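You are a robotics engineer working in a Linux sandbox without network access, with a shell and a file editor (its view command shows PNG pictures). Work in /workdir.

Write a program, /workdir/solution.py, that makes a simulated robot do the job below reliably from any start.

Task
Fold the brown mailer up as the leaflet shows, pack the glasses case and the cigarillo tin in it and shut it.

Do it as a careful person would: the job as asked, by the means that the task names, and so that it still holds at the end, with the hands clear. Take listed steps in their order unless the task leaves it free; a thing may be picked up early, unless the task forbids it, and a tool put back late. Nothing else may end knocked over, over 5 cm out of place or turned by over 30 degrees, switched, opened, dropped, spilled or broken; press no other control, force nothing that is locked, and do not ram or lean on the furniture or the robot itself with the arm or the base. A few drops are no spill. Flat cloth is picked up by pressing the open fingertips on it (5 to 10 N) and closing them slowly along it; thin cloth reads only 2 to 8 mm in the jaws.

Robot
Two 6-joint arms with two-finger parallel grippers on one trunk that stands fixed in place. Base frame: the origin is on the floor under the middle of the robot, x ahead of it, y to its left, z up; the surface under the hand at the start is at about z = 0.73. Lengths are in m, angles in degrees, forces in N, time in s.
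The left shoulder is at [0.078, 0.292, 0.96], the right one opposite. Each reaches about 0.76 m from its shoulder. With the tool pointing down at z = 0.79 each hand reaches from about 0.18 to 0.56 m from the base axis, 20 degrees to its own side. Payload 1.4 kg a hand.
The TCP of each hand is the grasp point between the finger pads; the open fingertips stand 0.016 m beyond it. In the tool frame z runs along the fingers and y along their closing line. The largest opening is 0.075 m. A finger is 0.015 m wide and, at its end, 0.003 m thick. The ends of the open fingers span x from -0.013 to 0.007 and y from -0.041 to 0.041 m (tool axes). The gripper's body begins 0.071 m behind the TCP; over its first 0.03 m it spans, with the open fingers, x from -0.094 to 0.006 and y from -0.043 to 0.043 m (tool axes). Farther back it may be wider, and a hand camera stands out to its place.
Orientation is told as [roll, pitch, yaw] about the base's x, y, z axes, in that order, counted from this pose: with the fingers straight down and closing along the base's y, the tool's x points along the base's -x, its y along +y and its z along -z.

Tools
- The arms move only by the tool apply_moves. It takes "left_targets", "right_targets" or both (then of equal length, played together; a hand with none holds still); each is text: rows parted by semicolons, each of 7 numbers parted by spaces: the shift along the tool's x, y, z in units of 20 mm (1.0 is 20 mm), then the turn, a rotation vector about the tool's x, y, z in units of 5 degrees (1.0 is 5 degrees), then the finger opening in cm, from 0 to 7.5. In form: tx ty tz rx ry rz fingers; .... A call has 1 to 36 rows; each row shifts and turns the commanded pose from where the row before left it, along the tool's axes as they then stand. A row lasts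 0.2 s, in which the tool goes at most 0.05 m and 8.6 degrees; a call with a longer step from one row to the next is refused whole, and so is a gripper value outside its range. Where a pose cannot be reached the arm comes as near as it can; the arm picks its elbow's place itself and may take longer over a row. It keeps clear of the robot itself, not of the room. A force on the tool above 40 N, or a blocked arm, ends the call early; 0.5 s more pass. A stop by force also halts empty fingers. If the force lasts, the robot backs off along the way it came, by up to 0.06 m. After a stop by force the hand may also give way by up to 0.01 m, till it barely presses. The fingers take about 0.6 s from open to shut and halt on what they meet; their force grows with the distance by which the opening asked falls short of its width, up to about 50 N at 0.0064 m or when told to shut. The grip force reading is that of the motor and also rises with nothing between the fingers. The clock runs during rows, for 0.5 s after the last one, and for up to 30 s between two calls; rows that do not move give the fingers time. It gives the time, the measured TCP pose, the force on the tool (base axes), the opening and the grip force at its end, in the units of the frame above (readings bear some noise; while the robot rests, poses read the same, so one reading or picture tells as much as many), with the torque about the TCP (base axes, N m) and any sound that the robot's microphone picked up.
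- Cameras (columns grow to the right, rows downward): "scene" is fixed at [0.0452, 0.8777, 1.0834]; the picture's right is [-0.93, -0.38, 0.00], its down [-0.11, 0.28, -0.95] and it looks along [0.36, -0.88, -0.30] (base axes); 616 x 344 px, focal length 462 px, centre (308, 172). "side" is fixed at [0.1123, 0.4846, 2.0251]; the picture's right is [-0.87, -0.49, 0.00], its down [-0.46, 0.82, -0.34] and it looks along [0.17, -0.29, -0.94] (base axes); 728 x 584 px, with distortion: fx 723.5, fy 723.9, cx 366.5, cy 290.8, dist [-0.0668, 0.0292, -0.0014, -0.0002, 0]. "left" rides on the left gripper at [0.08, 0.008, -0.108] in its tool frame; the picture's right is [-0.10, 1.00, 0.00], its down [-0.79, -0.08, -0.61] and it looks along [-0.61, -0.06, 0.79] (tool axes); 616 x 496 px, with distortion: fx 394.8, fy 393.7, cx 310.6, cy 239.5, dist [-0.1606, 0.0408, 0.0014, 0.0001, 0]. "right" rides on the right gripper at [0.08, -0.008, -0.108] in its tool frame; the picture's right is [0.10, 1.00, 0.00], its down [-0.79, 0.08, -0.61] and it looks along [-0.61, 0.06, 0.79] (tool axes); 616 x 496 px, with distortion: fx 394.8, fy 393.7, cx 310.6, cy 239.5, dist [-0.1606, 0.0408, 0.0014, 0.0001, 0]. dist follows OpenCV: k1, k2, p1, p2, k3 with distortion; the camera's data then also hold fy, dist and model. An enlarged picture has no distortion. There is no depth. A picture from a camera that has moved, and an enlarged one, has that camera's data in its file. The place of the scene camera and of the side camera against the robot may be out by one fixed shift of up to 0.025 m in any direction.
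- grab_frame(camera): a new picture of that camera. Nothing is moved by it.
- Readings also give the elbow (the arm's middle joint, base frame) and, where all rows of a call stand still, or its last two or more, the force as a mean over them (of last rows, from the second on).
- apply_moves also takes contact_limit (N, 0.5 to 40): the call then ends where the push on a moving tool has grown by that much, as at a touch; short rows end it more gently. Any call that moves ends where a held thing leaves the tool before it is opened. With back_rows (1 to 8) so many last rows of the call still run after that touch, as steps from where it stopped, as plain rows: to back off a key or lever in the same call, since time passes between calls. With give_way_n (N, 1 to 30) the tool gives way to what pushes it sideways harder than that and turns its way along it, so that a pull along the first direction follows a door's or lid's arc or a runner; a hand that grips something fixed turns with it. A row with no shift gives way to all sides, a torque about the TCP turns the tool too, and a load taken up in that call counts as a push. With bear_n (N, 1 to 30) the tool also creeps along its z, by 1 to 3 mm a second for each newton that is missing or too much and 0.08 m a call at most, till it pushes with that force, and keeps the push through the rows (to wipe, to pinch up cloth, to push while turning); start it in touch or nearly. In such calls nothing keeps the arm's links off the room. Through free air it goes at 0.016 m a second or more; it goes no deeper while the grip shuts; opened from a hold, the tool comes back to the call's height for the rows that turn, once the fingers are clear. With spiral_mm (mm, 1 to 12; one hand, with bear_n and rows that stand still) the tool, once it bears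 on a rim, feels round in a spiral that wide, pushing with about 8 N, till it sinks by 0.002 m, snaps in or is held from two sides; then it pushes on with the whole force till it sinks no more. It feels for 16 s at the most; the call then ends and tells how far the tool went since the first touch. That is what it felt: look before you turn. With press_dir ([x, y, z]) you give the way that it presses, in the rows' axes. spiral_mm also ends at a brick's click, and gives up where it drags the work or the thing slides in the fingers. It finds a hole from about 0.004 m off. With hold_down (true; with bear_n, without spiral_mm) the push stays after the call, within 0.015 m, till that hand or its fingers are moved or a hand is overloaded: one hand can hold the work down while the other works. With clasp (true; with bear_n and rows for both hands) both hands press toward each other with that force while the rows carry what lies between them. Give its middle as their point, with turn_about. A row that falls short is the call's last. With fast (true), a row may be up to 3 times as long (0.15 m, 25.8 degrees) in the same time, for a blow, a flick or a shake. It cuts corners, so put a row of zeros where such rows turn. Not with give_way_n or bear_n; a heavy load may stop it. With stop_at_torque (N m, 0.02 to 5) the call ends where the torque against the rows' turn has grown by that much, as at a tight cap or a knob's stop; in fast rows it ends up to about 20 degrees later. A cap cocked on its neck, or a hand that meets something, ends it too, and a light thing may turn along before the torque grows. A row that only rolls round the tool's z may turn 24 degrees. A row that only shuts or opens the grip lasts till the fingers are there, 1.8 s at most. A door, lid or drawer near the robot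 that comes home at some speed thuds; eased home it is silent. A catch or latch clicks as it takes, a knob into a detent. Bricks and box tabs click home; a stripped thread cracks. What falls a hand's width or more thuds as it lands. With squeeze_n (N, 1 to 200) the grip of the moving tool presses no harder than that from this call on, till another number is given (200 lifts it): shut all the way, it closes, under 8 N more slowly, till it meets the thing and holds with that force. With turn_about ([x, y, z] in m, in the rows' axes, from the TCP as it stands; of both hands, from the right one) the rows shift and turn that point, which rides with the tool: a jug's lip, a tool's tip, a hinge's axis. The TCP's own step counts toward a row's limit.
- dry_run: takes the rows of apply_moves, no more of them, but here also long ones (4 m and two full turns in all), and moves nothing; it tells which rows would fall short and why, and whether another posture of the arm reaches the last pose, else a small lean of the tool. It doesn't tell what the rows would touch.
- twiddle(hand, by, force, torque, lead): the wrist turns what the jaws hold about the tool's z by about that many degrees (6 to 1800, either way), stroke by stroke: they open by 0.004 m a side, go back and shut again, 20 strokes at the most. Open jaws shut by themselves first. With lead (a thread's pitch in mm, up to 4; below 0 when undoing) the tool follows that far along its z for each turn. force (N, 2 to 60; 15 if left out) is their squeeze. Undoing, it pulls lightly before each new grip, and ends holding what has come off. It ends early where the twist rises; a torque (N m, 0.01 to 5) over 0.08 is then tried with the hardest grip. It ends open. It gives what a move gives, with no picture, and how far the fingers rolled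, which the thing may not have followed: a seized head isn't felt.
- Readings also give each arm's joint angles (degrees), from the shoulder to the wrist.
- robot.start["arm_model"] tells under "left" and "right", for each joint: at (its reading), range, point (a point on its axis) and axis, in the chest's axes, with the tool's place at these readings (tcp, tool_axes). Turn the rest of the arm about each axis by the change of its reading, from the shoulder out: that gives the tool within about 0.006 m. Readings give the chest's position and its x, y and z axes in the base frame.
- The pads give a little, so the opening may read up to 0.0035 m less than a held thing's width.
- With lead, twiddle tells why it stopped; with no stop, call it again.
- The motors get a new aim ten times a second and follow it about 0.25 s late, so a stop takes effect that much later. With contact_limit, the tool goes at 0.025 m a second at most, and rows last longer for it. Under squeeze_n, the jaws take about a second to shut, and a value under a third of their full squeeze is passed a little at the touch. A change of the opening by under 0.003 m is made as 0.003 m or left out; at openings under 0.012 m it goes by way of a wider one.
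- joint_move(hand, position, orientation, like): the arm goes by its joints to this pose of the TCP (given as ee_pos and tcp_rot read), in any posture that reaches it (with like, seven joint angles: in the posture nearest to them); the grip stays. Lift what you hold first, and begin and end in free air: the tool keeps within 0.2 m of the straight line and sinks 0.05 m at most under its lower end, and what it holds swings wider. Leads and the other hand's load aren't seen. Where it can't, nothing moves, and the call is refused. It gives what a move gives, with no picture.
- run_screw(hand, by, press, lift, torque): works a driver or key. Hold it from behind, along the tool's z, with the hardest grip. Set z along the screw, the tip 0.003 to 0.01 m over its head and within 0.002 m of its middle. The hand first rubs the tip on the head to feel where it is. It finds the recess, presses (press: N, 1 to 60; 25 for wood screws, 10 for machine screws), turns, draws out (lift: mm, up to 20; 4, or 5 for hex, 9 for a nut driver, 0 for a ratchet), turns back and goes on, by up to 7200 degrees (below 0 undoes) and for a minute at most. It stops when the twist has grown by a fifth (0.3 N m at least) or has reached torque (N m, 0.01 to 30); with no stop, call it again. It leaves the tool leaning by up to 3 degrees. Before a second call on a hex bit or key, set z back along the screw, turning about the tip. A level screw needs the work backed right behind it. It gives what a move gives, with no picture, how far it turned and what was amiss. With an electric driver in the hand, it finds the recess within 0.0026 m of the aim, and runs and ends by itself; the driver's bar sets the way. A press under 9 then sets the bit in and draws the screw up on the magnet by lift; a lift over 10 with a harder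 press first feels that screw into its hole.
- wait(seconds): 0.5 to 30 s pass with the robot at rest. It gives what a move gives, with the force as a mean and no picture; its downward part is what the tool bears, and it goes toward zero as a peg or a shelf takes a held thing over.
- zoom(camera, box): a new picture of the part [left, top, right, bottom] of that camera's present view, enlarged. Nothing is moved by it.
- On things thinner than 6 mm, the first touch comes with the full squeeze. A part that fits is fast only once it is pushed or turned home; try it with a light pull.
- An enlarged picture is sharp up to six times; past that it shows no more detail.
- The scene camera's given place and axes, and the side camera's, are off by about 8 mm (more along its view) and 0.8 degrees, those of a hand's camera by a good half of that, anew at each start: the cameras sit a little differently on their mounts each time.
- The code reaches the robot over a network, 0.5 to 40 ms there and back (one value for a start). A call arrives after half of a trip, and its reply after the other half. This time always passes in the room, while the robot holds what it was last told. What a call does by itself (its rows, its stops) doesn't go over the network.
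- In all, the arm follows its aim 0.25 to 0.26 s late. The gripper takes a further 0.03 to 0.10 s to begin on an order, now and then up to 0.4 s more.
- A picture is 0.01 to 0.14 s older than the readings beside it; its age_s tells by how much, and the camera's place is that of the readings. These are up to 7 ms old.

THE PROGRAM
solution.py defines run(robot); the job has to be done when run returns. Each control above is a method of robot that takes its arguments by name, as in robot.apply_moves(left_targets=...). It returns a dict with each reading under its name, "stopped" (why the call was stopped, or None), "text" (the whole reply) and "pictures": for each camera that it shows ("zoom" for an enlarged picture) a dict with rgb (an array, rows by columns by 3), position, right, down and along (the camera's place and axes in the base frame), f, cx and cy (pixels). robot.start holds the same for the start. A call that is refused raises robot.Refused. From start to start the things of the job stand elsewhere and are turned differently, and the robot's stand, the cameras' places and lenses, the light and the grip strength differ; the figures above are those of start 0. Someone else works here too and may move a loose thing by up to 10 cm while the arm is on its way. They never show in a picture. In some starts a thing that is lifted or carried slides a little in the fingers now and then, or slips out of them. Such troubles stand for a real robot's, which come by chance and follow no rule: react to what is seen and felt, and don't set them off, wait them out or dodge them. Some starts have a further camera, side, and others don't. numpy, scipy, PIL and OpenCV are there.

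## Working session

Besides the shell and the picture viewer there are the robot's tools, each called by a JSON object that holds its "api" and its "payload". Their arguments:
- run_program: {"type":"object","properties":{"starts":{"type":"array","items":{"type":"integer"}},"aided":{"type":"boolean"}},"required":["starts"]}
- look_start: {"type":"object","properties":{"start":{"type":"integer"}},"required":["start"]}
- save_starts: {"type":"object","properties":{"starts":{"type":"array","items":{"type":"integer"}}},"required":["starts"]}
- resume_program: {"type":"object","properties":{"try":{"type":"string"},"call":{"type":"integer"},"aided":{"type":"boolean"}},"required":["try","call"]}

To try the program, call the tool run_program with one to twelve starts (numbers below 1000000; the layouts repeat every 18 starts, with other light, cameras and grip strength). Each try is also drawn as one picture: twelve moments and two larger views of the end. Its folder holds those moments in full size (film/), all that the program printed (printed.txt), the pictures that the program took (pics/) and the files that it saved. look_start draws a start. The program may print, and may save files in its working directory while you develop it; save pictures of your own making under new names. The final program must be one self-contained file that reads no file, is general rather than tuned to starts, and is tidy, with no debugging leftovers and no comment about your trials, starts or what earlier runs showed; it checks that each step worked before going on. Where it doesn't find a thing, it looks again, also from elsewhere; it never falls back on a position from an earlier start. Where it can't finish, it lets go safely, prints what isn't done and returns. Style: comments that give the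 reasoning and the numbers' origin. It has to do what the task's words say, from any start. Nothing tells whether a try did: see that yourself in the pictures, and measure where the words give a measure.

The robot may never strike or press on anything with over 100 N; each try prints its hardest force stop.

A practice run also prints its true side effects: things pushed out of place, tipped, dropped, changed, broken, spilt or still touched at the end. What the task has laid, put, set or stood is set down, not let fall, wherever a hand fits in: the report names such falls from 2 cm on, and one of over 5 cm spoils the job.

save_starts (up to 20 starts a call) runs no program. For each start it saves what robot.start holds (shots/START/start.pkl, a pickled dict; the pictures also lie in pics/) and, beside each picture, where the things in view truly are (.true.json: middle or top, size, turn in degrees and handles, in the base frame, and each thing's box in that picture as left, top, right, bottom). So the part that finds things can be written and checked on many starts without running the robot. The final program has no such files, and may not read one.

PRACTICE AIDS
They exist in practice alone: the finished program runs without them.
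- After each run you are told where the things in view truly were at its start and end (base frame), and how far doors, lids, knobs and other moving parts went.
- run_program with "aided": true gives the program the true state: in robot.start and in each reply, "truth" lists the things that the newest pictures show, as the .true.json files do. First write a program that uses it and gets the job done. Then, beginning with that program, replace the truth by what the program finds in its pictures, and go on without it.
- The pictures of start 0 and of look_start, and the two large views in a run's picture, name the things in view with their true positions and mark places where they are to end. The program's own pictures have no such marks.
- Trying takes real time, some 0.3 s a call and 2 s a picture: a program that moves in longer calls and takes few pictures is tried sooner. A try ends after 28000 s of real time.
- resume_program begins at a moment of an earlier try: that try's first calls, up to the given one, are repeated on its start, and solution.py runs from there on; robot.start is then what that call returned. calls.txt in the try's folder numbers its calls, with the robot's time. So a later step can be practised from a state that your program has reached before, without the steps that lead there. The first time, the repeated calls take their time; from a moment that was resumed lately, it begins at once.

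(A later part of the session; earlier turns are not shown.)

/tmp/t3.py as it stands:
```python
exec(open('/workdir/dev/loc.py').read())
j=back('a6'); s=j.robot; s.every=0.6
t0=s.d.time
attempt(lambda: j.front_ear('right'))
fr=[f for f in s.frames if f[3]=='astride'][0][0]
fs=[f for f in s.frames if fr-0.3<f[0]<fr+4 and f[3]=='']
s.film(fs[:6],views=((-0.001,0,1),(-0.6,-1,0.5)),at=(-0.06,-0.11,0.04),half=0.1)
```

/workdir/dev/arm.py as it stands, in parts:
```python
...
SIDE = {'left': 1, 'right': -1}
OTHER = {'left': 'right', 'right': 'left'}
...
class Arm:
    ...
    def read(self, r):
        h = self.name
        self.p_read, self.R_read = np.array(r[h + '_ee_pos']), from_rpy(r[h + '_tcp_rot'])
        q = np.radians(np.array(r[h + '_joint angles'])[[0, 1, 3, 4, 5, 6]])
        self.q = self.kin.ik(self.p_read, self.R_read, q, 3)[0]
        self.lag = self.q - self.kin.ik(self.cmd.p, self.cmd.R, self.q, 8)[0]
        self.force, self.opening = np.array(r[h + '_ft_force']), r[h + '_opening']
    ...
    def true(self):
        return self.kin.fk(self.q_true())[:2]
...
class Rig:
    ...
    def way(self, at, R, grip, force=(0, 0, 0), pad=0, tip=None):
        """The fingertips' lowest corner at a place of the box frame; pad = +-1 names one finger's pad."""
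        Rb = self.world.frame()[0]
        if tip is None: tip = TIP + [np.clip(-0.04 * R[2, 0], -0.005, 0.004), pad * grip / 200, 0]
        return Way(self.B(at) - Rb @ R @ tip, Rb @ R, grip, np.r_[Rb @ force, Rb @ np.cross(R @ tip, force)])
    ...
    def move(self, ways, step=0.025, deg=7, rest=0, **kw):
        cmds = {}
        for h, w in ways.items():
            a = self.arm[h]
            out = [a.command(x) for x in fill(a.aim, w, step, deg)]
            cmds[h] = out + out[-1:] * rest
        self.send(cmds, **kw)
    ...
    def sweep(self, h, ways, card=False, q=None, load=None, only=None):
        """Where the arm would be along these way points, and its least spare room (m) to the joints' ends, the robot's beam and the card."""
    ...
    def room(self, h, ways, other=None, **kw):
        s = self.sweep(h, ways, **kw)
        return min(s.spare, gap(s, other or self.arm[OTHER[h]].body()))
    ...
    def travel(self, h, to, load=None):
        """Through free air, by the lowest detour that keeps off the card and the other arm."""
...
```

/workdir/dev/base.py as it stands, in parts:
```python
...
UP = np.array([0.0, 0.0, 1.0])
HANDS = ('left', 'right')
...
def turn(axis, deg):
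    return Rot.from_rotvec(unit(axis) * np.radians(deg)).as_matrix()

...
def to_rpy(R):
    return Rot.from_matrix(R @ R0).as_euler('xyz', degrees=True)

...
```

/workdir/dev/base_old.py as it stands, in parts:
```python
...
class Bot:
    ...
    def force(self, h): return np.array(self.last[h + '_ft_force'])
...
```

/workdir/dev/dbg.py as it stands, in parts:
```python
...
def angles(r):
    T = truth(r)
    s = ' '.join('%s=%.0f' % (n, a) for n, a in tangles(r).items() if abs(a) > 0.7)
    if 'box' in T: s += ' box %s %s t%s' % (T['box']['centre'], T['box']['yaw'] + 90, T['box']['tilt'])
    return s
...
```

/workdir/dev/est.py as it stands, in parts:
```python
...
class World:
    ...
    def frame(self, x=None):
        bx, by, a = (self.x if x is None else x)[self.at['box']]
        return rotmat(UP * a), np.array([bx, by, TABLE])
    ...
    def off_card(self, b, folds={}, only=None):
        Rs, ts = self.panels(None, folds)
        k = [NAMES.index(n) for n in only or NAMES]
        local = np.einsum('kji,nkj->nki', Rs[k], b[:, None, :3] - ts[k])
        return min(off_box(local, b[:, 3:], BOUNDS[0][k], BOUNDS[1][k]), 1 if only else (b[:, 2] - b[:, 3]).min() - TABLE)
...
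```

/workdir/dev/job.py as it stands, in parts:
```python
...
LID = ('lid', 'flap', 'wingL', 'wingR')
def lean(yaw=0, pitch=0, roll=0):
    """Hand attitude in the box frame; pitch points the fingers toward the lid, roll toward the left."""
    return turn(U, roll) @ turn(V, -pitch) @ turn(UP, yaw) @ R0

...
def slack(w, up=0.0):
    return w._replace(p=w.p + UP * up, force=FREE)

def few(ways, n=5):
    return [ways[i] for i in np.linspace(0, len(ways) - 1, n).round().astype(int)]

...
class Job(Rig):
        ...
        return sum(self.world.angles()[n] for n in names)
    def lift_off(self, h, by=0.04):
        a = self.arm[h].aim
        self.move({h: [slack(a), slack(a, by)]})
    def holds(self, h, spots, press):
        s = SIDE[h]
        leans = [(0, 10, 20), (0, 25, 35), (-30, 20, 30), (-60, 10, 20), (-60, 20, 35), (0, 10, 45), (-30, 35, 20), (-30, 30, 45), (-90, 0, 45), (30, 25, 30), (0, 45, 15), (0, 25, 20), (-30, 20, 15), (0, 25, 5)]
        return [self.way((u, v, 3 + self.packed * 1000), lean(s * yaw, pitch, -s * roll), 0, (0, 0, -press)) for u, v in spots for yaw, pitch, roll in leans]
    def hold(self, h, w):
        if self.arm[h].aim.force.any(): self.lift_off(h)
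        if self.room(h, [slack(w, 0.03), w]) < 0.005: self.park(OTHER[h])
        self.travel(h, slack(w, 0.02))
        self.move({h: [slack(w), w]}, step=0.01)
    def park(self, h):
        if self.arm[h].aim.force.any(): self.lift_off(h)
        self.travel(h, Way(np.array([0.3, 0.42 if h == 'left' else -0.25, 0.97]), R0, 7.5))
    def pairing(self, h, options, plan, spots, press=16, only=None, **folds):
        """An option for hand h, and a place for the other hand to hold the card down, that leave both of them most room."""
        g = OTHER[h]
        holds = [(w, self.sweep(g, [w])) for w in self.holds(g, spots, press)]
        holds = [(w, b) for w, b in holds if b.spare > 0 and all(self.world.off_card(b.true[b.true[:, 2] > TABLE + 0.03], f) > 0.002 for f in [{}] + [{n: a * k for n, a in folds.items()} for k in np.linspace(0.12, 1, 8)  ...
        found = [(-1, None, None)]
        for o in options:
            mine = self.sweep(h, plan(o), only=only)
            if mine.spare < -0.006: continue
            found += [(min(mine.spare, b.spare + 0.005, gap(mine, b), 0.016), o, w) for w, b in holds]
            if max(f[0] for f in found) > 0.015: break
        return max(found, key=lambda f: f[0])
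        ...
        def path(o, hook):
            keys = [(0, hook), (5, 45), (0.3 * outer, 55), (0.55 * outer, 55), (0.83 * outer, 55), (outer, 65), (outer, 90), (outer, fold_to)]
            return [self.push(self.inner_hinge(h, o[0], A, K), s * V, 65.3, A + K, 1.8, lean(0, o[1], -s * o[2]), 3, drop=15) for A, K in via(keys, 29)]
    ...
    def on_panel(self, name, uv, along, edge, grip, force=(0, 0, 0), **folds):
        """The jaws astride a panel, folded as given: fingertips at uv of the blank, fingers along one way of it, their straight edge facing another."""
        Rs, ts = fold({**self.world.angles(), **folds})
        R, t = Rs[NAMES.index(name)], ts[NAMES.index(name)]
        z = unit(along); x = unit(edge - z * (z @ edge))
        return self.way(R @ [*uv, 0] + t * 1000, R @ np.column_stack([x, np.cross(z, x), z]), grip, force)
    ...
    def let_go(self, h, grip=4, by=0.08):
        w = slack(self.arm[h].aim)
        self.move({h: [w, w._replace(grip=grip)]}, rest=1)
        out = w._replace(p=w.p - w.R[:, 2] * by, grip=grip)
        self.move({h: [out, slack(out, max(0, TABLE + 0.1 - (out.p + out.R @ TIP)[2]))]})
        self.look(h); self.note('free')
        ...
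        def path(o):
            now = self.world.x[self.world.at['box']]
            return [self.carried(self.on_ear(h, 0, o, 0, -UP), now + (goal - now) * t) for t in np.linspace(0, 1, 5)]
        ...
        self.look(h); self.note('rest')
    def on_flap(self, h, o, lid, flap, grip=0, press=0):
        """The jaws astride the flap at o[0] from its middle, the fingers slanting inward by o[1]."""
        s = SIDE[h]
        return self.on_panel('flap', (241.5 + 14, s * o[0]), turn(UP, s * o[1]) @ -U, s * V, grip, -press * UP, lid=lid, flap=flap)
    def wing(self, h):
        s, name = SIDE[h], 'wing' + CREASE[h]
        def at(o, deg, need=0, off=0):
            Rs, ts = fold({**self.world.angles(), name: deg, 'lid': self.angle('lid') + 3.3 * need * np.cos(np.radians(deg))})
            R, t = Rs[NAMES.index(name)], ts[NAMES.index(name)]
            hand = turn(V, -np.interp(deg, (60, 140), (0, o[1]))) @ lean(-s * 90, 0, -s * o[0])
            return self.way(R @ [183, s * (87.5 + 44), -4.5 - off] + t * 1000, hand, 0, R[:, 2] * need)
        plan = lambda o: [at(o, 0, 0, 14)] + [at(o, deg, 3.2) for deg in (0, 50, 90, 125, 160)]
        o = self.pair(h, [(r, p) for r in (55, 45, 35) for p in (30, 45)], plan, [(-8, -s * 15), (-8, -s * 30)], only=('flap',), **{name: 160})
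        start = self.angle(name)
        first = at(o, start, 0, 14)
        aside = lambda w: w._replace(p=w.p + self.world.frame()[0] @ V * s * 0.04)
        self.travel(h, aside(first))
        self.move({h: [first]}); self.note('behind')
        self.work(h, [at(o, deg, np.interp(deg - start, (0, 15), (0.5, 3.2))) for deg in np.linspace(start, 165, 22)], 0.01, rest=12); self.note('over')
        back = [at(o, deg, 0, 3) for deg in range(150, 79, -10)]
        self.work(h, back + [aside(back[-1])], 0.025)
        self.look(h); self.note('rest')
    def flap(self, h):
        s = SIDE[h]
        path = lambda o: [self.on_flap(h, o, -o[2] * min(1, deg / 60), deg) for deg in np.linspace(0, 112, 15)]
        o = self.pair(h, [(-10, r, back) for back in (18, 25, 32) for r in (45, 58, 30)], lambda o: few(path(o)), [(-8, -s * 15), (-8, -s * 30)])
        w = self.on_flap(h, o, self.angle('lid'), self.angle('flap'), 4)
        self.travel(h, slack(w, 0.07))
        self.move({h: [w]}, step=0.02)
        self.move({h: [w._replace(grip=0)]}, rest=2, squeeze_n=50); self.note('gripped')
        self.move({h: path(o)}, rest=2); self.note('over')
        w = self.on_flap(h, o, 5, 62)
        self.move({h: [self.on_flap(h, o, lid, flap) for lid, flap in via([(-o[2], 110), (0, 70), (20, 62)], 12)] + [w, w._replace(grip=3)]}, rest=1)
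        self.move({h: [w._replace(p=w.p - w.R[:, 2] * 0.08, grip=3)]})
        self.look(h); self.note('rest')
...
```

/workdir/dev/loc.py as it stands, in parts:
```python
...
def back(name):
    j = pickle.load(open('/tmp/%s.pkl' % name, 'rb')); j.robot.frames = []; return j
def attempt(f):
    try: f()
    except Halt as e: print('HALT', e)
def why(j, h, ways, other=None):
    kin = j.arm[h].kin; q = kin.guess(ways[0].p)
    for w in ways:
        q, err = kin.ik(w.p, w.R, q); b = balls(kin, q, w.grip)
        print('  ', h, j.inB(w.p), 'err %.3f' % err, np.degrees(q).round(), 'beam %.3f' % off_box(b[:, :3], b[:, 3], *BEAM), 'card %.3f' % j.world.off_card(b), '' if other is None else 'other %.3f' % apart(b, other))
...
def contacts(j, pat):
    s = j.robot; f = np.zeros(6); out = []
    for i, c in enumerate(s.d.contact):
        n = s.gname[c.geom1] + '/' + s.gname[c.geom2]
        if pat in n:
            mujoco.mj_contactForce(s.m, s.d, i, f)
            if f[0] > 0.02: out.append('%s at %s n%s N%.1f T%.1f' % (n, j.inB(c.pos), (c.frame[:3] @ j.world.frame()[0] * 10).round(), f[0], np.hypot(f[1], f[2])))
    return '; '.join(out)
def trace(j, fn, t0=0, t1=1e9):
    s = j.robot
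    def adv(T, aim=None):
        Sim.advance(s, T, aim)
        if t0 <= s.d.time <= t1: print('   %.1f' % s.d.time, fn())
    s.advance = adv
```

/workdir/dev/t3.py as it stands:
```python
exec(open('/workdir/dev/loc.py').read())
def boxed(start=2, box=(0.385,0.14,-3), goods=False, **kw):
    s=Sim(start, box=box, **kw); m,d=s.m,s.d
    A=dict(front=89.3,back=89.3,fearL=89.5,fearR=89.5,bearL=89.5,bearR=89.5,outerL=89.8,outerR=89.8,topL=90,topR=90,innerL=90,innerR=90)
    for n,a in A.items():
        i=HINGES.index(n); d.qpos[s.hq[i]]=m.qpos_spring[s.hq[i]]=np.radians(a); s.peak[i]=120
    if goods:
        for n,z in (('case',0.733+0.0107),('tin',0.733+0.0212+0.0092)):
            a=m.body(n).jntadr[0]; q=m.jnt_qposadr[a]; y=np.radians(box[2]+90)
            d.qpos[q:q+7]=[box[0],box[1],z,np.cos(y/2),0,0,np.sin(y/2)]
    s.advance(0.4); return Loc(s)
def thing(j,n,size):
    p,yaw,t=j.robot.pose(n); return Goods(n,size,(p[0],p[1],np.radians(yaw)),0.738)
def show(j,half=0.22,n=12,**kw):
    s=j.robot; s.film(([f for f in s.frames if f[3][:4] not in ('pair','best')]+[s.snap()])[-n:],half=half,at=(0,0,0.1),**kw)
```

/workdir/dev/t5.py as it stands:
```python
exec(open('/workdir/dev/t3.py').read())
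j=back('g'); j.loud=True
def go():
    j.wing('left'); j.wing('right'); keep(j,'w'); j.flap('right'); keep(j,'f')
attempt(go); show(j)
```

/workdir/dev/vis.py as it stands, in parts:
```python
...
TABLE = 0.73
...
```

```bash
cd /workdir/dev; cat sim.py
```

```text
"""My own practice model of the cell (from my measurements), with the robot's call interface."""
import mujoco, pickle, json, glob, numpy as np, cv2
exec(open('/workdir/dev/base.py').read()); exec(open('/workdir/dev/vis.py').read())
from scipy.spatial import ConvexHull
HINGES = NAMES[1:]
LENGTH = dict(front=190, back=190, lid=175, flap=164, fear=62, bear=62, outer=118, top=112, inner=112, wing=105)
LONG = {'front': 'front wall', 'back': 'back wall', 'lid': 'lid', 'flap': 'flap'}
for s_, n_ in (('left', 'L'), ('right', 'R')):
    LONG.update({'fear' + n_: s_ + ' front ear', 'bear' + n_: s_ + ' back ear', 'outer' + n_: s_ + ' outer wall', 'top' + n_: s_ + ' wall top', 'inner' + n_: s_ + ' inner wall', 'wing' + n_: s_ + ' lid wing'})
S = lambda a: ' '.join('%.6g' % x for x in np.ravel(a))
def boxv(x, y, z): return np.array([(a, b, c) for a in x for b in y for c in z], float)
def cyl(c, ax, r, a, b, n=10):
    ax = unit(ax); e = unit(np.cross(ax, [0.3, 0.5, 0.8])); f = np.cross(ax, e)
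    return np.array([np.array(c) + ax * t + r * (e * np.cos(k) + f * np.sin(k)) for t in (a, b) for k in np.arange(n) * 2 * np.pi / n])
def finger():
    L = [(16, -6.5, 5.5, 3, 3), (-7, -28.5, 6, 6.5, 5), (-32, -52, 6, 15, 6), (-52, -79, 6, 22, 10)]
    lv = lambda z, a, b, tb, ta: [(a, 0, z), (b, 0, z), (a, ta, z), (b, tb, z)]
    return [np.array(lv(*a) + lv(*b), float) for a, b in zip(L, L[1:])] + [boxv((-94, 6), (0, 24), (-52, -69))]
class Refused(Exception): pass
class Sim:
    Refused = Refused
    def __init__(self, start=8, box=None, k=0.00126/0.262, seed=0, mu=0.5, muf=0.7, err=0.0, neg=60, lock=True):
        st = self.st = pickle.load(open('/workdir/shots/%d/start.pkl' % start, 'rb'))
        T = {}
        for f in glob.glob('/workdir/shots/%d/pics/*.true.json' % start):
            T.update({t['name']: t for t in json.load(open(f))['things']})
        self.rng = rng = np.random.default_rng(seed)
        if 'grey parts board' not in T:
            G_ = [T[n] for n in ('glasses case', 'cigarillo tin') if n in T]
            T['grey parts board'] = dict(centre=[*np.mean([g['centre'][:2] for g in G_], 0), 0.734], size=[0.16, 0.17, 0.008], yaw=G_[0]['yaw'])
        b = T['brown mailer']; box = box or (*b['centre'][:2], b['yaw'] + 90)
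        self.kin = {h: Kin(st['arm_model'][h], np.array(st['chest position'])) for h in HANDS}
        self.shape, meshes = {}, []
        def G(name, v, col, extra):
            meshes.append('<mesh name="%s" vertex="%s"/>' % (name, S(v))); self.shape[name] = (np.array(v), col)
            return '<geom name="%s" type="mesh" mesh="%s" %s/>' % (name, name, extra)
        def panel(n):
            P = PANELS[n]; poly = P['poly'].copy()
            if P['parent']:
                d = np.abs(np.cross(P['axis'], np.c_[poly, 0 * poly[:, 0]] - P['at'])[:, 2])
                out = np.cross(P['axis'], UP)[:2] * -1
                poly[d < 1e-4] += out * 0.001
            if n.startswith('inner'): poly[:, 1] = np.clip(poly[:, 1], -0.2372, 0.2372)
            if n == 'base': poly = poly * [0.98, 0.99]
            v = np.array([(*p, z) for p in poly for z in (-HALF, HALF)])
            col = (110, 160, 205) if not n[:4] in ('fear', 'bear', 'wing') else (90, 190, 190)
            s = G(n, v, col, 'density="170" contype="1" conaffinity="7" friction="%g"' % mu)
            if P['parent']:
                kk = k * LENGTH[n.rstrip('LR')] * rng.uniform(1 - 4 * err * 0.05, 1 + 4 * err * 0.05)
                s = '<joint name="%s" pos="%s" axis="%s" stiffness="%g" damping="%g" armature="2e-5" range="%g 172"/>' % (n, S(P['at']), S(P['axis']), kk, kk * 0.04, -neg) + s
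            return s + ''.join('<body name="%s">%s</body>' % (c, panel(c)) for c in NAMES if PANELS[c]['parent'] == n)
        w = '<geom name="table" type="plane" size="2 2 .1" pos="0 0 .73" friction="%g" contype="0" conaffinity="7"/>' % mu
        w += '<body name="base" pos="%g %g .7315" euler="0 0 %g"><freejoint name="box"/>%s</body>' % (*box, panel('base'))
        for n, col, m in (('grey parts board', (90, 90, 90), 0), ('glasses case', (160, 80, 30), 0.08), ('cigarillo tin', (40, 40, 190), 0.05)):
            t = T[n]; v = boxv(*[(-s / 2, s / 2) for s in t['size']]); key = n.split()[-1]
            w += '<body name="%s" pos="%s" euler="0 0 %g">%s%s</body>' % (key, S(np.array(t['centre']) + [0, 0, 0.0005 * (m > 0)]), t['yaw'], '<freejoint/>' * (m > 0), G(key, v, col, 'mass="%g" friction=".5" contype="1" conaffinity="7"' % (m or 1)))
        w += G('beam', boxv((-0.1, 0.145), (-0.45, 0.45), (0.80, 0.89)), (70, 70, 70), 'contype="0" conaffinity="7"')
        act = eq = ''
        for i, h in enumerate(HANDS):
            K = self.kin[h]; ex = 'mass="0.02" contype="%d" conaffinity="%d" friction="%%g"' % (2 << i, 1 + (4 >> i))
            col = (75, 60, 60) if i == 0 else (60, 60, 80)
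            tool = lambda v: K.p0 + np.array(v) / 1000 @ K.R0.T
            cam = boxv(*[(-12.5, 12.5)] * 3) @ turn([0, 1, 0], -38).T + [88, 8 - 16 * i, -118]
            parts = [[], [cyl(K.pt[1], K.pt[2] - K.pt[1], 0.03, 0.05, 0.26, 6)], [cyl(K.pt[3], K.pt[2] - K.pt[3], 0.03, 0.03, 0.22, 6)],
                     [cyl(K.pt[3], K.ax[3], 0.036, -0.032, 0.032), cyl(K.pt[4], K.ax[4], 0.03, -0.003, 0.052), np.r_[cyl(K.pt[4], K.ax[4], 0.025, -0.005, 0.005), cyl(K.pt[3], K.ax[4], 0.025, 0.02, 0.03)]],
                     [tool(cyl([-44, 0, 0], [0, 0, 1], 29, -130, -192))],
                     [tool(v) for v in (boxv((-90, 4), (-43, 43), (-70, -85)), cyl([-44, 0, 0], [0, 0, 1], 29, -85, -129), boxv((-97, -75), (-13, 13), (-85, -108)), cam, boxv((-20, 80), (-4, 4), (-112, -120)))]]
            s = ''
            for j in range(6):
                kp = (80, 80, 80, 10, 10, 10)[j]; fr = kp * np.radians((0.4, 1.1, 0.75, 0.7, 0.65, 0.6)[j]) * rng.uniform(1 - 0.2 * err, 1 + 0.2 * err)
                s += '<body name="%s%d" gravcomp="1"><inertial pos="%s" mass="%g" diaginertia=".001 .001 .001"/><joint name="%s%d" pos="%s" axis="%s" armature="%g" frictionloss="%g" solreffriction=".008 1" solimpfriction=".9999 .9999 .001"/>' % (
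                    h, j, S(K.pt[min(j + 1, 5)]), (0.3, 0.6, 0.5, 0.3, 0.3, 0.4)[j], h, j, S(K.pt[j]), S(K.ax[j]), 0.03 if j < 3 else 0.004, fr)
                s += ''.join(G('%s_%d%d' % (h, j, n), v, col, ex % 0.5) for n, v in enumerate(parts[j]))
                act += '<position joint="%s%d" kp="%g" kv="%g"/>' % (h, j, kp, kp * 0.1)
            for sg, nm in ((1, 'p'), (-1, 'm')):
                s += '<body name="%sf%s" gravcomp="1"><joint name="%sf%s" type="slide" axis="%s" range="-.001 .0375" armature="1" damping="60"/>' % (h, nm, h, nm, S(sg * K.R0[:, 1]))
                s += ''.join(G('%s_f%s%d' % (h, nm, n), tool(v * [1, sg, 1]), col, ex % muf) for n, v in enumerate(finger())) + '</body>'
            act += '<position joint="%sfp" kp="30000" forcerange="-100 100"/>' % h
            eq += '<joint joint1="%sfp" joint2="%sfm" solref=".004 1" solimp=".999 .999 .001"/>' % (h, h)
            w += s + '</body>' * 6
        for sd in 'LR':
            eq += '<joint name="lock%s" joint1="inner%s" joint2="top%s" polycoef="3.1416 -1 0 0 0" active="false"/><joint name="lockb%s" joint1="outer%s" polycoef="1.5708 0 0 0 0" active="false"/>' % ((sd,) * 5)
        excl = ''.join('<exclude body1="%sfp" body2="%sfm"/>' % (h, h) for h in HANDS) + ''.join('<exclude body1="outer%s" body2="inner%s"/>' % (s, s) for s in '')
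        xml = '<mujoco><option timestep=".002" integrator="implicitfast" cone="elliptic" impratio="10" tolerance="1e-7"/><default><geom solref=".008 1" solimp=".995 .999 .001"/></default><asset>%s</asset><worldbody>%s</worldbody><actuator>%s</actuator><equality>%s</equality><contact>%s</contact></mujoco>' % (''.join(meshes), w, act, eq, excl)
        m = self.m = mujoco.MjModel.from_xml_string(xml); d = self.d = mujoco.MjData(m)
        adr = lambda n: m.joint(n).qposadr[0]
        self.hq = np.array([adr(n) for n in HINGES]); self.k0 = m.jnt_stiffness[[m.joint(n).id for n in HINGES]].copy(); self.hj = [m.joint(n).id for n in HINGES]; self.peak = np.zeros(16); self.relax = np.zeros(16)
        self.jq = {h: [adr('%s%d' % (h, j)) for j in range(6)] for h in HANDS}; self.fq = {h: [adr(h + 'fp'), adr(h + 'fm')] for h in HANDS}
        self.off = {h: np.zeros(6) for h in HANDS}
        self.cmd, self.qc, self.grip, self.squeeze = {}, {}, {}, {h: 50 for h in HANDS}
        for i, h in enumerate(HANDS):
            K = self.kin[h]; self.qc[h] = K.at.copy(); self.cmd[h] = K.fk(K.at)[:2]; self.grip[h] = 0.075
            d.qpos[self.fq[h]] = 0.0375; d.ctrl[7 * i + 6] = 0.0375
        self.faces = {}
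        for n, (v, col) in self.shape.items():
            H = ConvexHull(v); fs = []
            for e in np.unique(np.round(H.equations, 4), axis=0):
                p = v[np.abs(v @ e[:3] + e[3]) < 1.5e-4]; c = p - p.mean(0)
                if len(p) < 3: continue
                a = unit(c[0]); fs.append((p[np.argsort(np.arctan2(c @ np.cross(e[:3], a), c @ a))], e[:3]))
            self.faces[n] = fs
        self.gname = [m.geom(i).name for i in range(m.ngeom)]
        self.lock, self.frames, self.every, self.touch, self.sound = lock, [], None, {}, []
        self.advance(0.1); self.start = dict(self.reply(), arm_model=st['arm_model'], pictures={}, **{'chest position': st['chest position']})
    def __getstate__(self): return vars(self)
    def advance(self, T, aim=None):
        m, d = self.m, self.d; n = max(1, int(round(T / 0.02))); c0 = d.ctrl.copy()
        for k in range(n):
            for i, h in enumerate(HANDS):
                if aim and h in aim: d.ctrl[7 * i:7 * i + 6] = c0[7 * i:7 * i + 6] + (aim[h] - self.kin[h].at + self.off[h] - c0[7 * i:7 * i + 6]) * (k + 1) / n
                now = d.qpos[self.fq[h][0]]; g = self.grip[h] / 2 - 0.0005 * (self.grip[h] == 0); c = d.ctrl[7 * i + 6]
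                d.ctrl[7 * i + 6] = max(np.clip(g, c - 0.0013, c + 0.0013), now - 2 * self.squeeze[h] / 30000 - (0.0003 if d.qvel[m.joint(h + 'fp').dofadr[0]] < -0.003 else 0))
            mujoco.mj_step(m, d, 10)
            th = np.degrees(d.qpos[self.hq]); rest = np.degrees(m.qpos_spring[self.hq])
            self.peak = np.maximum(self.peak, np.abs(th))
            fwd = np.maximum(15, 7 + 0.44 * self.peak); e = th - rest
            rev = np.minimum(fwd, 27.5); new = np.clip(rest, th - fwd, th + rev); e = th - new
            new += (np.maximum(e - 0.87 * fwd, 0) + np.minimum(e + 0.6 * rev, 0)) * 0.02 / 1.7
            m.qpos_spring[self.hq] = np.radians(new); m.jnt_stiffness[self.hj] = self.k0 * 15 / fwd
            A = dict(zip(HINGES, th))
            for sd in 'LR':
                if self.lock and not d.eq_active[m.equality('lock' + sd).id] and abs(A['outer' + sd] - 90) < 6 and A['outer' + sd] + A['top' + sd] + A['inner' + sd] > 266:
                    d.eq_active[[m.equality('lock' + sd).id, m.equality('lockb' + sd).id]] = 1; self.sound.append('click')
            if k % 5 == 0:
                f = np.zeros(6); tot = {}
                for ci in np.nonzero((m.geom_contype[d.contact.geom1] > 1) | (m.geom_contype[d.contact.geom2] > 1) | (m.geom_bodyid[d.contact.geom1] > 1))[0]:
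                    c = d.contact[ci]; mujoco.mj_contactForce(m, d, ci, f)
                    key = tuple(sorted((self.gname[c.geom1], self.gname[c.geom2]))); tot[key] = tot.get(key, 0) + f[0]
                for key, v in tot.items():
                    if v > 0.05: self.touch[key] = max(self.touch.get(key, 0), v)
            if self.every and int(round(d.time / 0.02)) % int(self.every / 0.02) == 0: self.frames.append(self.snap())
    def snap(self, tag=''): return (self.d.time, self.d.xpos.copy(), self.d.xmat.copy(), tag)
    def angles(self): return dict(zip(HINGES, np.degrees(self.d.qpos[self.hq])))
    def pose(self, name='base'):
        b = self.d.body(name); R = b.xmat.reshape(3, 3)
        return b.xpos.copy(), np.degrees(np.arctan2(R[1, 0], R[0, 0])), np.degrees(np.arccos(min(1, R[2, 2])))
    def touched(self):
        s = ' '.join('%s/%s:%.1f' % (*k, v) for k, v in self.touch.items()).replace('left_', 'L').replace('right_', 'R'); self.touch = {}
        return s
    def reply(self, text='', stopped=None):
        r = dict(time_s=self.d.time, text=text + ' '.join(self.sound), stopped=stopped, pictures={}); self.sound = []
        for i, h in enumerate(HANDS):
            K = self.kin[h]; q = self.d.qpos[self.jq[h]] + K.at - self.off[h]; p, R, J = K.jac(q)
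            w = -np.linalg.solve(J.T, self.d.actuator_force[7 * i:7 * i + 6])
            r.update({h + '_ee_pos': p, h + '_tcp_rot': to_rpy(R), h + '_ft_force': w[:3], h + '_opening': max(0, self.d.qpos[self.fq[h]].sum()), h + '_grasp_force': max(0, -self.d.actuator_force[7 * i + 6] / 2),
                      h + '_joint angles': np.degrees(np.insert(q, 2, 0))})
        p, yaw, tilt = self.pose()
        r['truth'] = [dict(name='brown mailer', centre=list(np.round(p, 4)), yaw=round(yaw - 90, 1), tilt=round(tilt, 1))] + [dict(name='brown mailer ' + LONG[n], now=a, centre=[0, 0, 0], local=1) for n, a in self.angles().items()]
        for n, full in (('case', 'glasses case'), ('tin', 'cigarillo tin')):
            p, yaw, tilt = self.pose(n); r['truth'].append(dict(name=full, centre=list(p), yaw=yaw, tilt=tilt))
        return r
    def apply_moves(self, left_targets=None, right_targets=None, squeeze_n=None, **kw):
        rows = {h: np.array([r.split() for r in t.split(';')], float) for h, t in zip(HANDS, (left_targets, right_targets)) if t}
        text = ''
        for h in rows:
            if squeeze_n: self.squeeze[h] = min(50, squeeze_n)
        for i in range(len(next(iter(rows.values())))):
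            aim = {}
            for h, r in rows.items():
                p, R = self.cmd[h]; self.cmd[h] = (p + R @ r[i, :3] * 0.02, R @ rotmat(np.radians(r[i, 3:6] * 5)))
                aim[h], e = self.kin[h].ik(*self.cmd[h], self.qc[h], 10); self.qc[h] = aim[h]; self.grip[h] = r[i, 6] / 100
                if e > 0.003: text = h + ' hand out of reach'
            self.advance(0.2, aim)
        self.advance(0.5)
        return self.reply(text)
    def wait(self, seconds):
        self.advance(seconds); return self.reply()
    def draw(self, fr, eye, at, half, size=300):
        """Orthographic z-buffer drawing."""
        z = unit(np.array(at) - eye); x = unit(np.cross(z, UP if abs(z[2]) < 0.99 else [1, 0, 0])); C = np.stack([x, np.cross(z, x), z], 1); s = size / 2 / half
        im = np.full((size, size, 3), 235, np.uint8); zb = np.full((size, size), 1e9, np.float32)
        for n, fs in self.faces.items():
            b = self.m.geom(n).bodyid[0]; R, t = fr[2][b].reshape(3, 3), fr[1][b]
            if n == 'beam' or n[-3:] in ('_10', '_20'): continue
            for p, nr in fs:
                nc = R @ nr @ C
                if nc[2] > -0.02: continue
                P = (p @ R.T + t - at) @ C * s + [size / 2, size / 2, 0]
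                lo = np.clip(np.floor(P[:, :2].min(0)).astype(int), 0, size); hi = np.clip(np.ceil(P[:, :2].max(0)).astype(int) + 1, 0, size)
                if (hi <= lo).any(): continue
                mk = np.zeros((hi[1] - lo[1], hi[0] - lo[0]), np.uint8); q = np.round((P[:, :2] - lo) * 16).astype(np.int32)
                cv2.fillConvexPoly(mk, q, 1, shift=4); cv2.polylines(mk, [q], True, 2, shift=4)
                D = np.clip(P[0, 2] - (nc[0] * (np.arange(lo[0], hi[0])[None] - P[0, 0]) + nc[1] * (np.arange(lo[1], hi[1])[:, None] - P[0, 1])) / nc[2], P[:, 2].min(), P[:, 2].max())
                Z, I = zb[lo[1]:hi[1], lo[0]:hi[0]], im[lo[1]:hi[1], lo[0]:hi[0]]
                k = (mk > 0) & (D < Z); Z[k] = D[k]; col = np.array(self.shape[n][1]) * (0.85 + 0.35 * abs(R @ nr @ unit([-0.4, 0.3, 0.85]))) * (1.5 if '_' in n else 1)
                I[k] = np.minimum(col, 255); I[k & (mk == 2)] = col * 0.45
        cv2.putText(im, '%.1f %s' % (fr[0], fr[3]), (2, 12), 0, 0.42, (0, 0, 200), 1)
        return im
    def film(self, frames, views=((-1, 0.7, 0.7),), at=(0, 0, 0.06), half=0.2, cols=6, size=260, path='/workdir/pics/a.png'):
        b = self.m.body('base').id; rows = []
        for a in range(0, len(frames), cols):
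            for e in views:
                r = []
                for fr in frames[a:a + cols]:
                    R = frames[0][2][b].reshape(3, 3); R = rotmat(UP * np.arctan2(R[1, 0], R[0, 0])); c = np.r_[frames[0][1][b][:2], 0.73] + R @ at
                    r.append(self.draw(fr, c + R @ e, c, half, size))
                rows.append(np.hstack(r + [r[0] * 0] * (cols - len(r))))
        cv2.imwrite(path, np.vstack(rows))
```

```bash
cd /workdir/dev; cat > /tmp/k.py <<'EOF'
exec(open('/workdir/dev/t3.py').read())
j=back('g'); 
def on_flap(h,o,lid,flap,grip=0,press=0):
    s=SIDE[h]; D=turn(UP,s*o[1])
    return j.on_panel('flap',(241.5+14,s*o[0]),D@-U,D@V*s,grip,-press*UP,lid=lid,flap=flap)
for rho in (60,75,90,100):
    print(rho); why(j,'right',[on_flap('right',(60,rho),10*min(1,d/20),d,0,4) for d in (0,40,80,112)])
EOF
python3 /tmp/k.py
```

```text
60
   right [ 61.  -71.9 209.5] err 0.000 [ 33.  31.  90.  14.  45. -34.] beam 0.168 card -0.006 
   right [ 21.5 -71.9 199. ] err 0.000 [ 46.  18. 131. -39.  73. -59.] beam 0.131 card 0.027 
   right [ 18.6 -73.7 182.7] err 0.009 [ 50.  41. 139. -88.  83. -90.] beam 0.034 card 0.030 
   right [ 25.8 -76.4 173.2] err 0.247 [  46.   63.  144.  -88.   76. -114.] beam 0.004 card -0.025 
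75
   right [ 60.9 -74.4 206. ] err 0.000 [ 30.  30. 106. -19.  35. -22.] beam 0.169 card -0.006 
   right [ 24.1 -74.4 196.7] err 0.000 [ 39.  24. 133. -55.  54. -58.] beam 0.120 card 0.027 
   right [ 22.3 -75.4 182.6] err 0.005 [ 41.  41. 138. -88.  59. -90.] beam 0.063 card 0.029 
   right [ 29.5 -76.7 175.5] err 0.121 [  39.   58.  133.  -88.   55. -115.] beam 0.065 card -0.003 
90
   right [ 60.9 -76.  202. ] err 0.000 [ 28.  38. 115. -63.  30.   1.] beam 0.157 card -0.006 
   right [ 27.2 -76.  194.1] err 0.000 [ 33.  35. 131. -76.  36. -49.] beam 0.122 card 0.024 
   right [ 26.5 -76.  182.6] err 0.000 [ 34.  43. 132. -85.  37. -89.] beam 0.101 card 0.025 
   right [ 33.2 -76.  177.7] err 0.013 [  33.   51.  128.  -88.   36. -118.] beam 0.112 card 0.004 
100
   right [ 60.9 -76.5 199.2] err 0.018 [ 27.  49. 114. -88.  31.  17.] beam 0.141 card -0.006 
   right [ 29.3 -76.5 192.3] err 0.034 [ 30.  46. 125. -88.  26. -37.] beam 0.135 card 0.005 
   right [ 29.2 -75.8 182.6] err 0.000 [ 31.  45. 126. -81.  23. -89.] beam 0.131 card 0.012 
   right [ 35.5 -74.9 179.2] err 0.051 [  30.   45.  124.  -66.   25. -118.] beam 0.139 card -0.003 
```

```bash
cd /workdir/dev; python3 - <<'EOF'
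s=open('job.py').read()
old=s[s.index("    def lift_off(self"):s.index("    def park(self")]
new='''    def lift_off(self, h, by=0.04):
        a = self.arm[h].aim
        if self.packed: return self.let_go(h, 3, 0.05)
        self.move({h: [slack(a), slack(a, by)]})
    def holds(self, h, spots, press):
        s = SIDE[h]
        if self.packed:
            return [self.way((u, s * v, 40), lean(yaw, 0, -s * roll), 0, -6 * UP) for u, v in spots for roll in (25, 40, 10) for yaw in (90, -90)]
        leans = [(0, 10, 20), (0, 25, 35), (-30, 20, 30), (-60, 10, 20), (-60, 20, 35), (0, 10, 45), (-30, 35, 20), (-30, 30, 45), (-90, 0, 45), (30, 25, 30), (0, 45, 15), (0, 25, 20), (-30, 20, 15), (0, 25, 5)]
        return [self.way((u, v, 3), lean(s * yaw, pitch, -s * roll), 0, (0, 0, -press)) for u, v in spots for yaw, pitch, roll in leans]
    def hold(self, h, w):
        if self.arm[h].aim.force.any(): self.lift_off(h)
        if self.room(h, [slack(w, 0.03), w]) < 0.005: self.park(OTHER[h])
        if self.packed:
            self.travel(h, slack(w, 0.045)._replace(grip=3))
            self.move({h: [slack(w)._replace(grip=3)]}, step=0.015)
            self.move({h: [slack(w)]}, rest=2, squeeze_n=50)
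            return self.move({h: [w]})
        self.travel(h, slack(w, 0.02))
        self.move({h: [slack(w), w]}, step=0.01)
'''
s=s.replace(old,new)
s=s.replace("for u, v in spots for roll in (25, 40, 10)","for u, v in spots for roll in (25, 40, 10)").replace("self.way((u, s * v, 40), lean(yaw, 0, -s * roll)","self.way((u, v, 40), lean(yaw, 0, -s * roll)")
s=s.replace("plan, [(-8, -s * 15), (-8, -s * 30)], only=('flap',)","plan, [(-59, -s * 30), (-59, -s * 50)], only=('flap',)")
s=s.replace("lambda o: few(path(o)), [(-8, -s * 15), (-8, -s * 30)])","lambda o: few(path(o)), [(-59, -s * 30), (-59, -s * 50)])")
old=s[s.index("    def on_flap(self"):s.index("    def wing(self")]
new='''    def on_flap(self, h, o, lid, flap, grip=0, press=0):
        """The jaws astride the flap at o[0] from its middle, the fingers slanting inward by o[1]."""
        s = SIDE[h]
        D = turn(UP, s * o[1])
        return self.on_panel('flap', (241.5 + 14, s * o[0]), D @ -U, D @ V * s, grip, -press * UP, lid=lid, flap=flap)
'''
s=s.replace(old,new)
s=s.replace("[(-10, r, back) for back in (18, 25, 32) for r in (45, 58, 30)]","[(v, r, back) for back in (12, 20, 28, 36) for v, r in ((55, 80), (40, 65), (10, 50))]").replace("np.linspace(0, 112, 15)","np.linspace(0, 105, 15)")
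open('job.py','w').write(s)
EOF
time python3 t5.py
```

```text
HALT no room for both arms (-1.000)
real	0m0.663s
user	0m0.795s
sys	0m0.060s
```

```bash
cd /workdir/dev; cat > /tmp/k.py <<'EOF'
exec(open('/workdir/dev/t3.py').read())
j=back('g'); 
for g in HANDS:
  for w in j.holds(g,[(-59,SIDE[g]*30)],6):
    b=j.sweep(g,[w]); print(g,to_rpy(j.world.frame()[0].T@w.R).round(),'%.3f'%b.spare, None if b.true is None else '%.3f'%j.world.off_card(b.true[b.true[:, 2] > TABLE + 0.075]))
    why(j,g,[w])
EOF
python3 /tmp/k.py
```

```text
left [-0. 25. 90.] 0.054 0.001
   left [-59.   32.2  56.6] err 0.000 [  3.  24. 135.  21.  65.  90.] beam 0.134 card -0.008 
left [ -0. -25. -90.] 0.071 0.002
   left [-59.   33.1  56.2] err 0.000 [ 19.  17. 133.  22.  66. -72.] beam 0.131 card -0.006 
left [-0. 40. 90.] 0.054 -0.001
   left [-59.   36.5  55.5] err 0.000 [ -4.  33. 133.  20.  50.  81.] beam 0.135 card -0.009 
left [ -0. -40. -90.] 0.066 0.002
   left [-59.   37.2  54.8] err 0.000 [ 10.  19. 135.  20.  50. -81.] beam 0.132 card -0.006 
left [ 0. 10. 90.] 0.036 0.006
   left [-59.   27.9  56.6] err 0.000 [ 12.  20. 134.  25.  80.  99.] beam 0.133 card -0.006 
left [  0. -10. -90.] 0.082 0.000
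   left [-59.   28.8  56.5] err 0.000 [ 28.  21. 127.  28.  81. -64.] beam 0.129 card -0.006 
right [  0. -25.  90.] 0.105 0.002
   right [-59.  -33.1  56.2] err 0.000 [ 56.  46.  85.  27.  77. -29.] beam 0.128 card -0.006 
right [  0.  25. -90.] -1.094 None
   right [-59.  -32.2  56.6] err 0.094 [ 49.  40. 108.  12.  75. 118.] beam 0.097 card -0.009 
right [  0. -40.  90.] 0.068 0.002
   right [-59.  -37.2  54.8] err 0.000 [ 52.  39. 105.   2.  68. -28.] beam 0.127 card -0.006 
right [  0.  40. -90.] -1.099 None
   right [-59.  -36.5  55.5] err 0.099 [ 46.  41. 120. -14.  65. 118.] beam 0.092 card -0.010 
right [  0. -10.  90.] 0.066 0.000
   right [-59.  -28.8  56.5] err 0.000 [ 58.  60.  58.  53.  85. -28.] beam 0.112 card -0.006 
right [  0.  10. -90.] -1.099 None
   right [-59.  -27.9  56.6] err 0.099 [ 52.  44.  92.  36.  84. 118.] beam 0.095 card -0.007 
```

```bash
cd /workdir/dev; python3 - <<'EOF'
s=open('job.py').read()
s=s.replace("TABLE + 0.03], f) > 0.002 for f","TABLE + 0.03], f, LID if self.packed else None) > 0.002 for f")
open('job.py','w').write(s)
EOF
time python3 t5.py
```

```text
 38.6 pair 0.016 (45, 30) hold [-59. -27.  43.] [  0. -40.  90.] |  | box 383 141 -2.7 t0 | 
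 47.2 behind | front=91 | box 382 141 -3.1 t0 | case/tin:0.9 front/Rfp1:18.7 front/Rfm0:21.0 front/Rfm1:25.8 front/Rfp0:17.4 front/topL:1.2 front/topR:1.2
 54.9 over | back=86 lid=14 flap=6 | box 383 137 -4.5 t1 | front/Rfp0:30.7 front/Rfp1:19.2 front/Rfm0:27.4 front/Rfm1:20.5 case/tin:1.1 front/topL:4.8 front/topR:4.7 Lfm1/wingL:3.3 back/topL:94.3 back/topR:32.7 Lfm0/wingL:14.6 fearL/outerL:0.1 back/innerL:17.8 back/innerR:22.8 topL/wingL:17.8 bearL/outerL:0.1 topR/wingR:7.4 fearL/innerL:1.6 fearR/outerR:0.1 fearR/innerR:1.9 bearL/innerL:1.7 bearR/outerR:0.1 bearR/innerR:2.1 Lfm0/lid:18.7 Lfm1/lid:0.1 flap/Lfm2:7.6 flap/Lfm3:15.6 front/innerL:0.8 front/innerR:0.8
 57.6 rest | back=92 lid=16 flap=0 wingL=9 | box 380 137 -2.5 t0 | front/topL:4.6 front/innerL:0.4 front/topR:4.5 front/innerR:0.4 front/Rfp0:18.5 front/Rfp1:21.1 front/Rfm0:23.7 front/Rfm1:15.6 flap/Lfm2:11.1 flap/Lfm3:11.1 case/tin:1.0 back/topL:2.8 back/topR:2.7 flap/R31:4.1 Lfm1/wingL:2.6 bearR/outerR:0.1 fearL/outerL:0.1 fearL/innerL:0.9 Lfm0/wingL:2.6 bearL/innerL:0.2 fearR/outerR:0.1
 57.6 pair 0.016 (55, 45) hold [-59.  26.  43.] [ 0. 40. 90.] |  | box 380 137 -2.5 t0 | 
HALT the left arm cannot reach [403. 286. 868.]
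real	0m6.858s
user	0m7.027s
sys	0m0.028s
```

```bash
cd /workdir/dev; cat > /tmp/k.py <<'EOF'
exec(open('/workdir/dev/t3.py').read())
j=back('g'); s=j.robot
trace(j,lambda:'lid %.0f wing %.0f '%(s.angles()['lid'],s.angles()['wingL'])+contacts(j,'wingL'),47,51)
attempt(lambda:j.wing('left'))
EOF
python3 /tmp/k.py | cut -c1-260
```

```text
 38.6 pair 0.016 (45, 30) hold [-59. -27.  43.] [  0. -40.  90.] |  | box 383 141 -2.7 t0 | 
   47.2 lid -0 wing -0 
 47.2 behind | front=91 | box 382 141 -3.1 t0 | case/tin:0.9 front/Rfp1:18.7 front/Rfm0:21.0 front/Rfm1:25.8 front/Rfp0:17.4 front/topL:1.2 front/topR:1.2
   47.4 lid -0 wing -0 
   47.6 lid 0 wing 1 wingL/left_fm1 at [ 57.  144.6 155.9] n[9. 3. 2.] N0.1 T0.1
   47.8 lid 3 wing 3 wingL/left_fm1 at [ 49.4 144.6 155.5] n[9. 3. 2.] N0.6 T0.3
   48.0 lid 5 wing 6 wingL/left_fm0 at [ 47.5 131.8 124.9] n[10.  1.  1.] N1.3 T0.9
   48.2 lid 8 wing 11 wingL/left_fm0 at [ 40.2 123.  132. ] n[10.  2.  2.] N1.2 T0.9; wingL/left_fm0 at [ 40.  131.4 123.5] n[10.  2.  2.] N1.7 T1.1
   48.4 lid 11 wing 13 wingL/left_fm0 at [ 34.6 131.5 122. ] n[10.  2.  2.] N1.5 T1.0; wingL/left_fm0 at [ 34.7 123.  130.4] n[10.  2.  2.] N1.8 T1.3
   48.6 lid 12 wing 14 wingL/left_fm0 at [ 32.1 122.4 130. ] n[9. 2. 2.] N3.6 T2.3
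   48.8 lid 13 wing 13 wingL/left_fm0 at [ 30.2 121.2 129.6] n[9. 2. 2.] N4.0 T2.8
   49.0 lid 13 wing 14 wingL/left_fm0 at [ 29.4 118.7 129.8] n[9. 2. 3.] N4.2 T2.9
   49.2 lid 14 wing 12 wingL/left_fm0 at [ 29.8 123.1 122.1] n[9. 2. 3.] N3.3 T2.3
   49.4 lid 14 wing 11 wingL/left_fm0 at [ 30.9 110.3 132. ] n[9. 2. 3.] N4.6 T3.3
   49.6 lid 15 wing 9 wingL/topL at [48.2 93.2 72.8] n[  0.   1. -10.] N9.4 T4.7; wingL/left_fm0 at [ 30.9 103.9 133.8] n[9. 2. 3.] N4.3 T3.0
   49.8 lid 17 wing 8 wingL/left_fm0 at [ 29.6  96.3 136. ] n[9. 2. 3.] N2.0 T1.4; wingL/left_fm1 at [ 17.  134.1 154. ] n[9. 2. 4.] N1.7 T1.2
   50.0 lid 19 wing 8 wingL/left_fm0 at [ 27.5  88.9 137.4] n[9. 1. 4.] N1.0 T0.7; wingL/left_fm1 at [ 14.  126.5 155.6] n[9. 2. 5.] N1.9 T1.3
   50.2 lid 19 wing 10 wingL/left_fm1 at [ 14.7 124.8 155.8] n[9. 2. 5.] N3.1 T2.2
   50.4 lid 20 wing 9 wingL/left_fm1 at [ 14.5 116.5 158.7] n[8. 2. 5.] N2.8 T2.0
   50.6 lid 20 wing 5 wingL/left_fm1 at [ 15.1 109.  161.4] n[8. 2. 6.] N1.3 T0.9
   50.8 lid 21 wing 1 wingL/left_fm1 at [ 17.  107.  162.7] n[7. 2. 7.] N0.3 T0.2
 54.9 over | back=86 lid=14 flap=6 | box 383 137 -4.5 t1 | front/Rfp0:30.7 front/Rfp1:19.2 front/Rfm0:27.4 front/Rfm1:20.5 case/tin:1.1 front/topL:4.8 front/topR:4.7 Lfm1/wingL:3.3 back/topL:94.3 back/topR:32.7 Lfm0/wingL:14.6 fearL/outerL:0.1 back/innerL:17.8
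 57.6 rest | back=92 lid=16 flap=0 wingL=9 | box 380 137 -2.5 t0 | front/topL:4.6 front/innerL:0.4 front/topR:4.5 front/innerR:0.4 front/Rfp0:18.5 front/Rfp1:21.1 front/Rfm0:23.7 front/Rfm1:15.6 flap/Lfm2:11.1 flap/Lfm3:11.1 case/tin:1.0 back/topL:2.8 back/top
```

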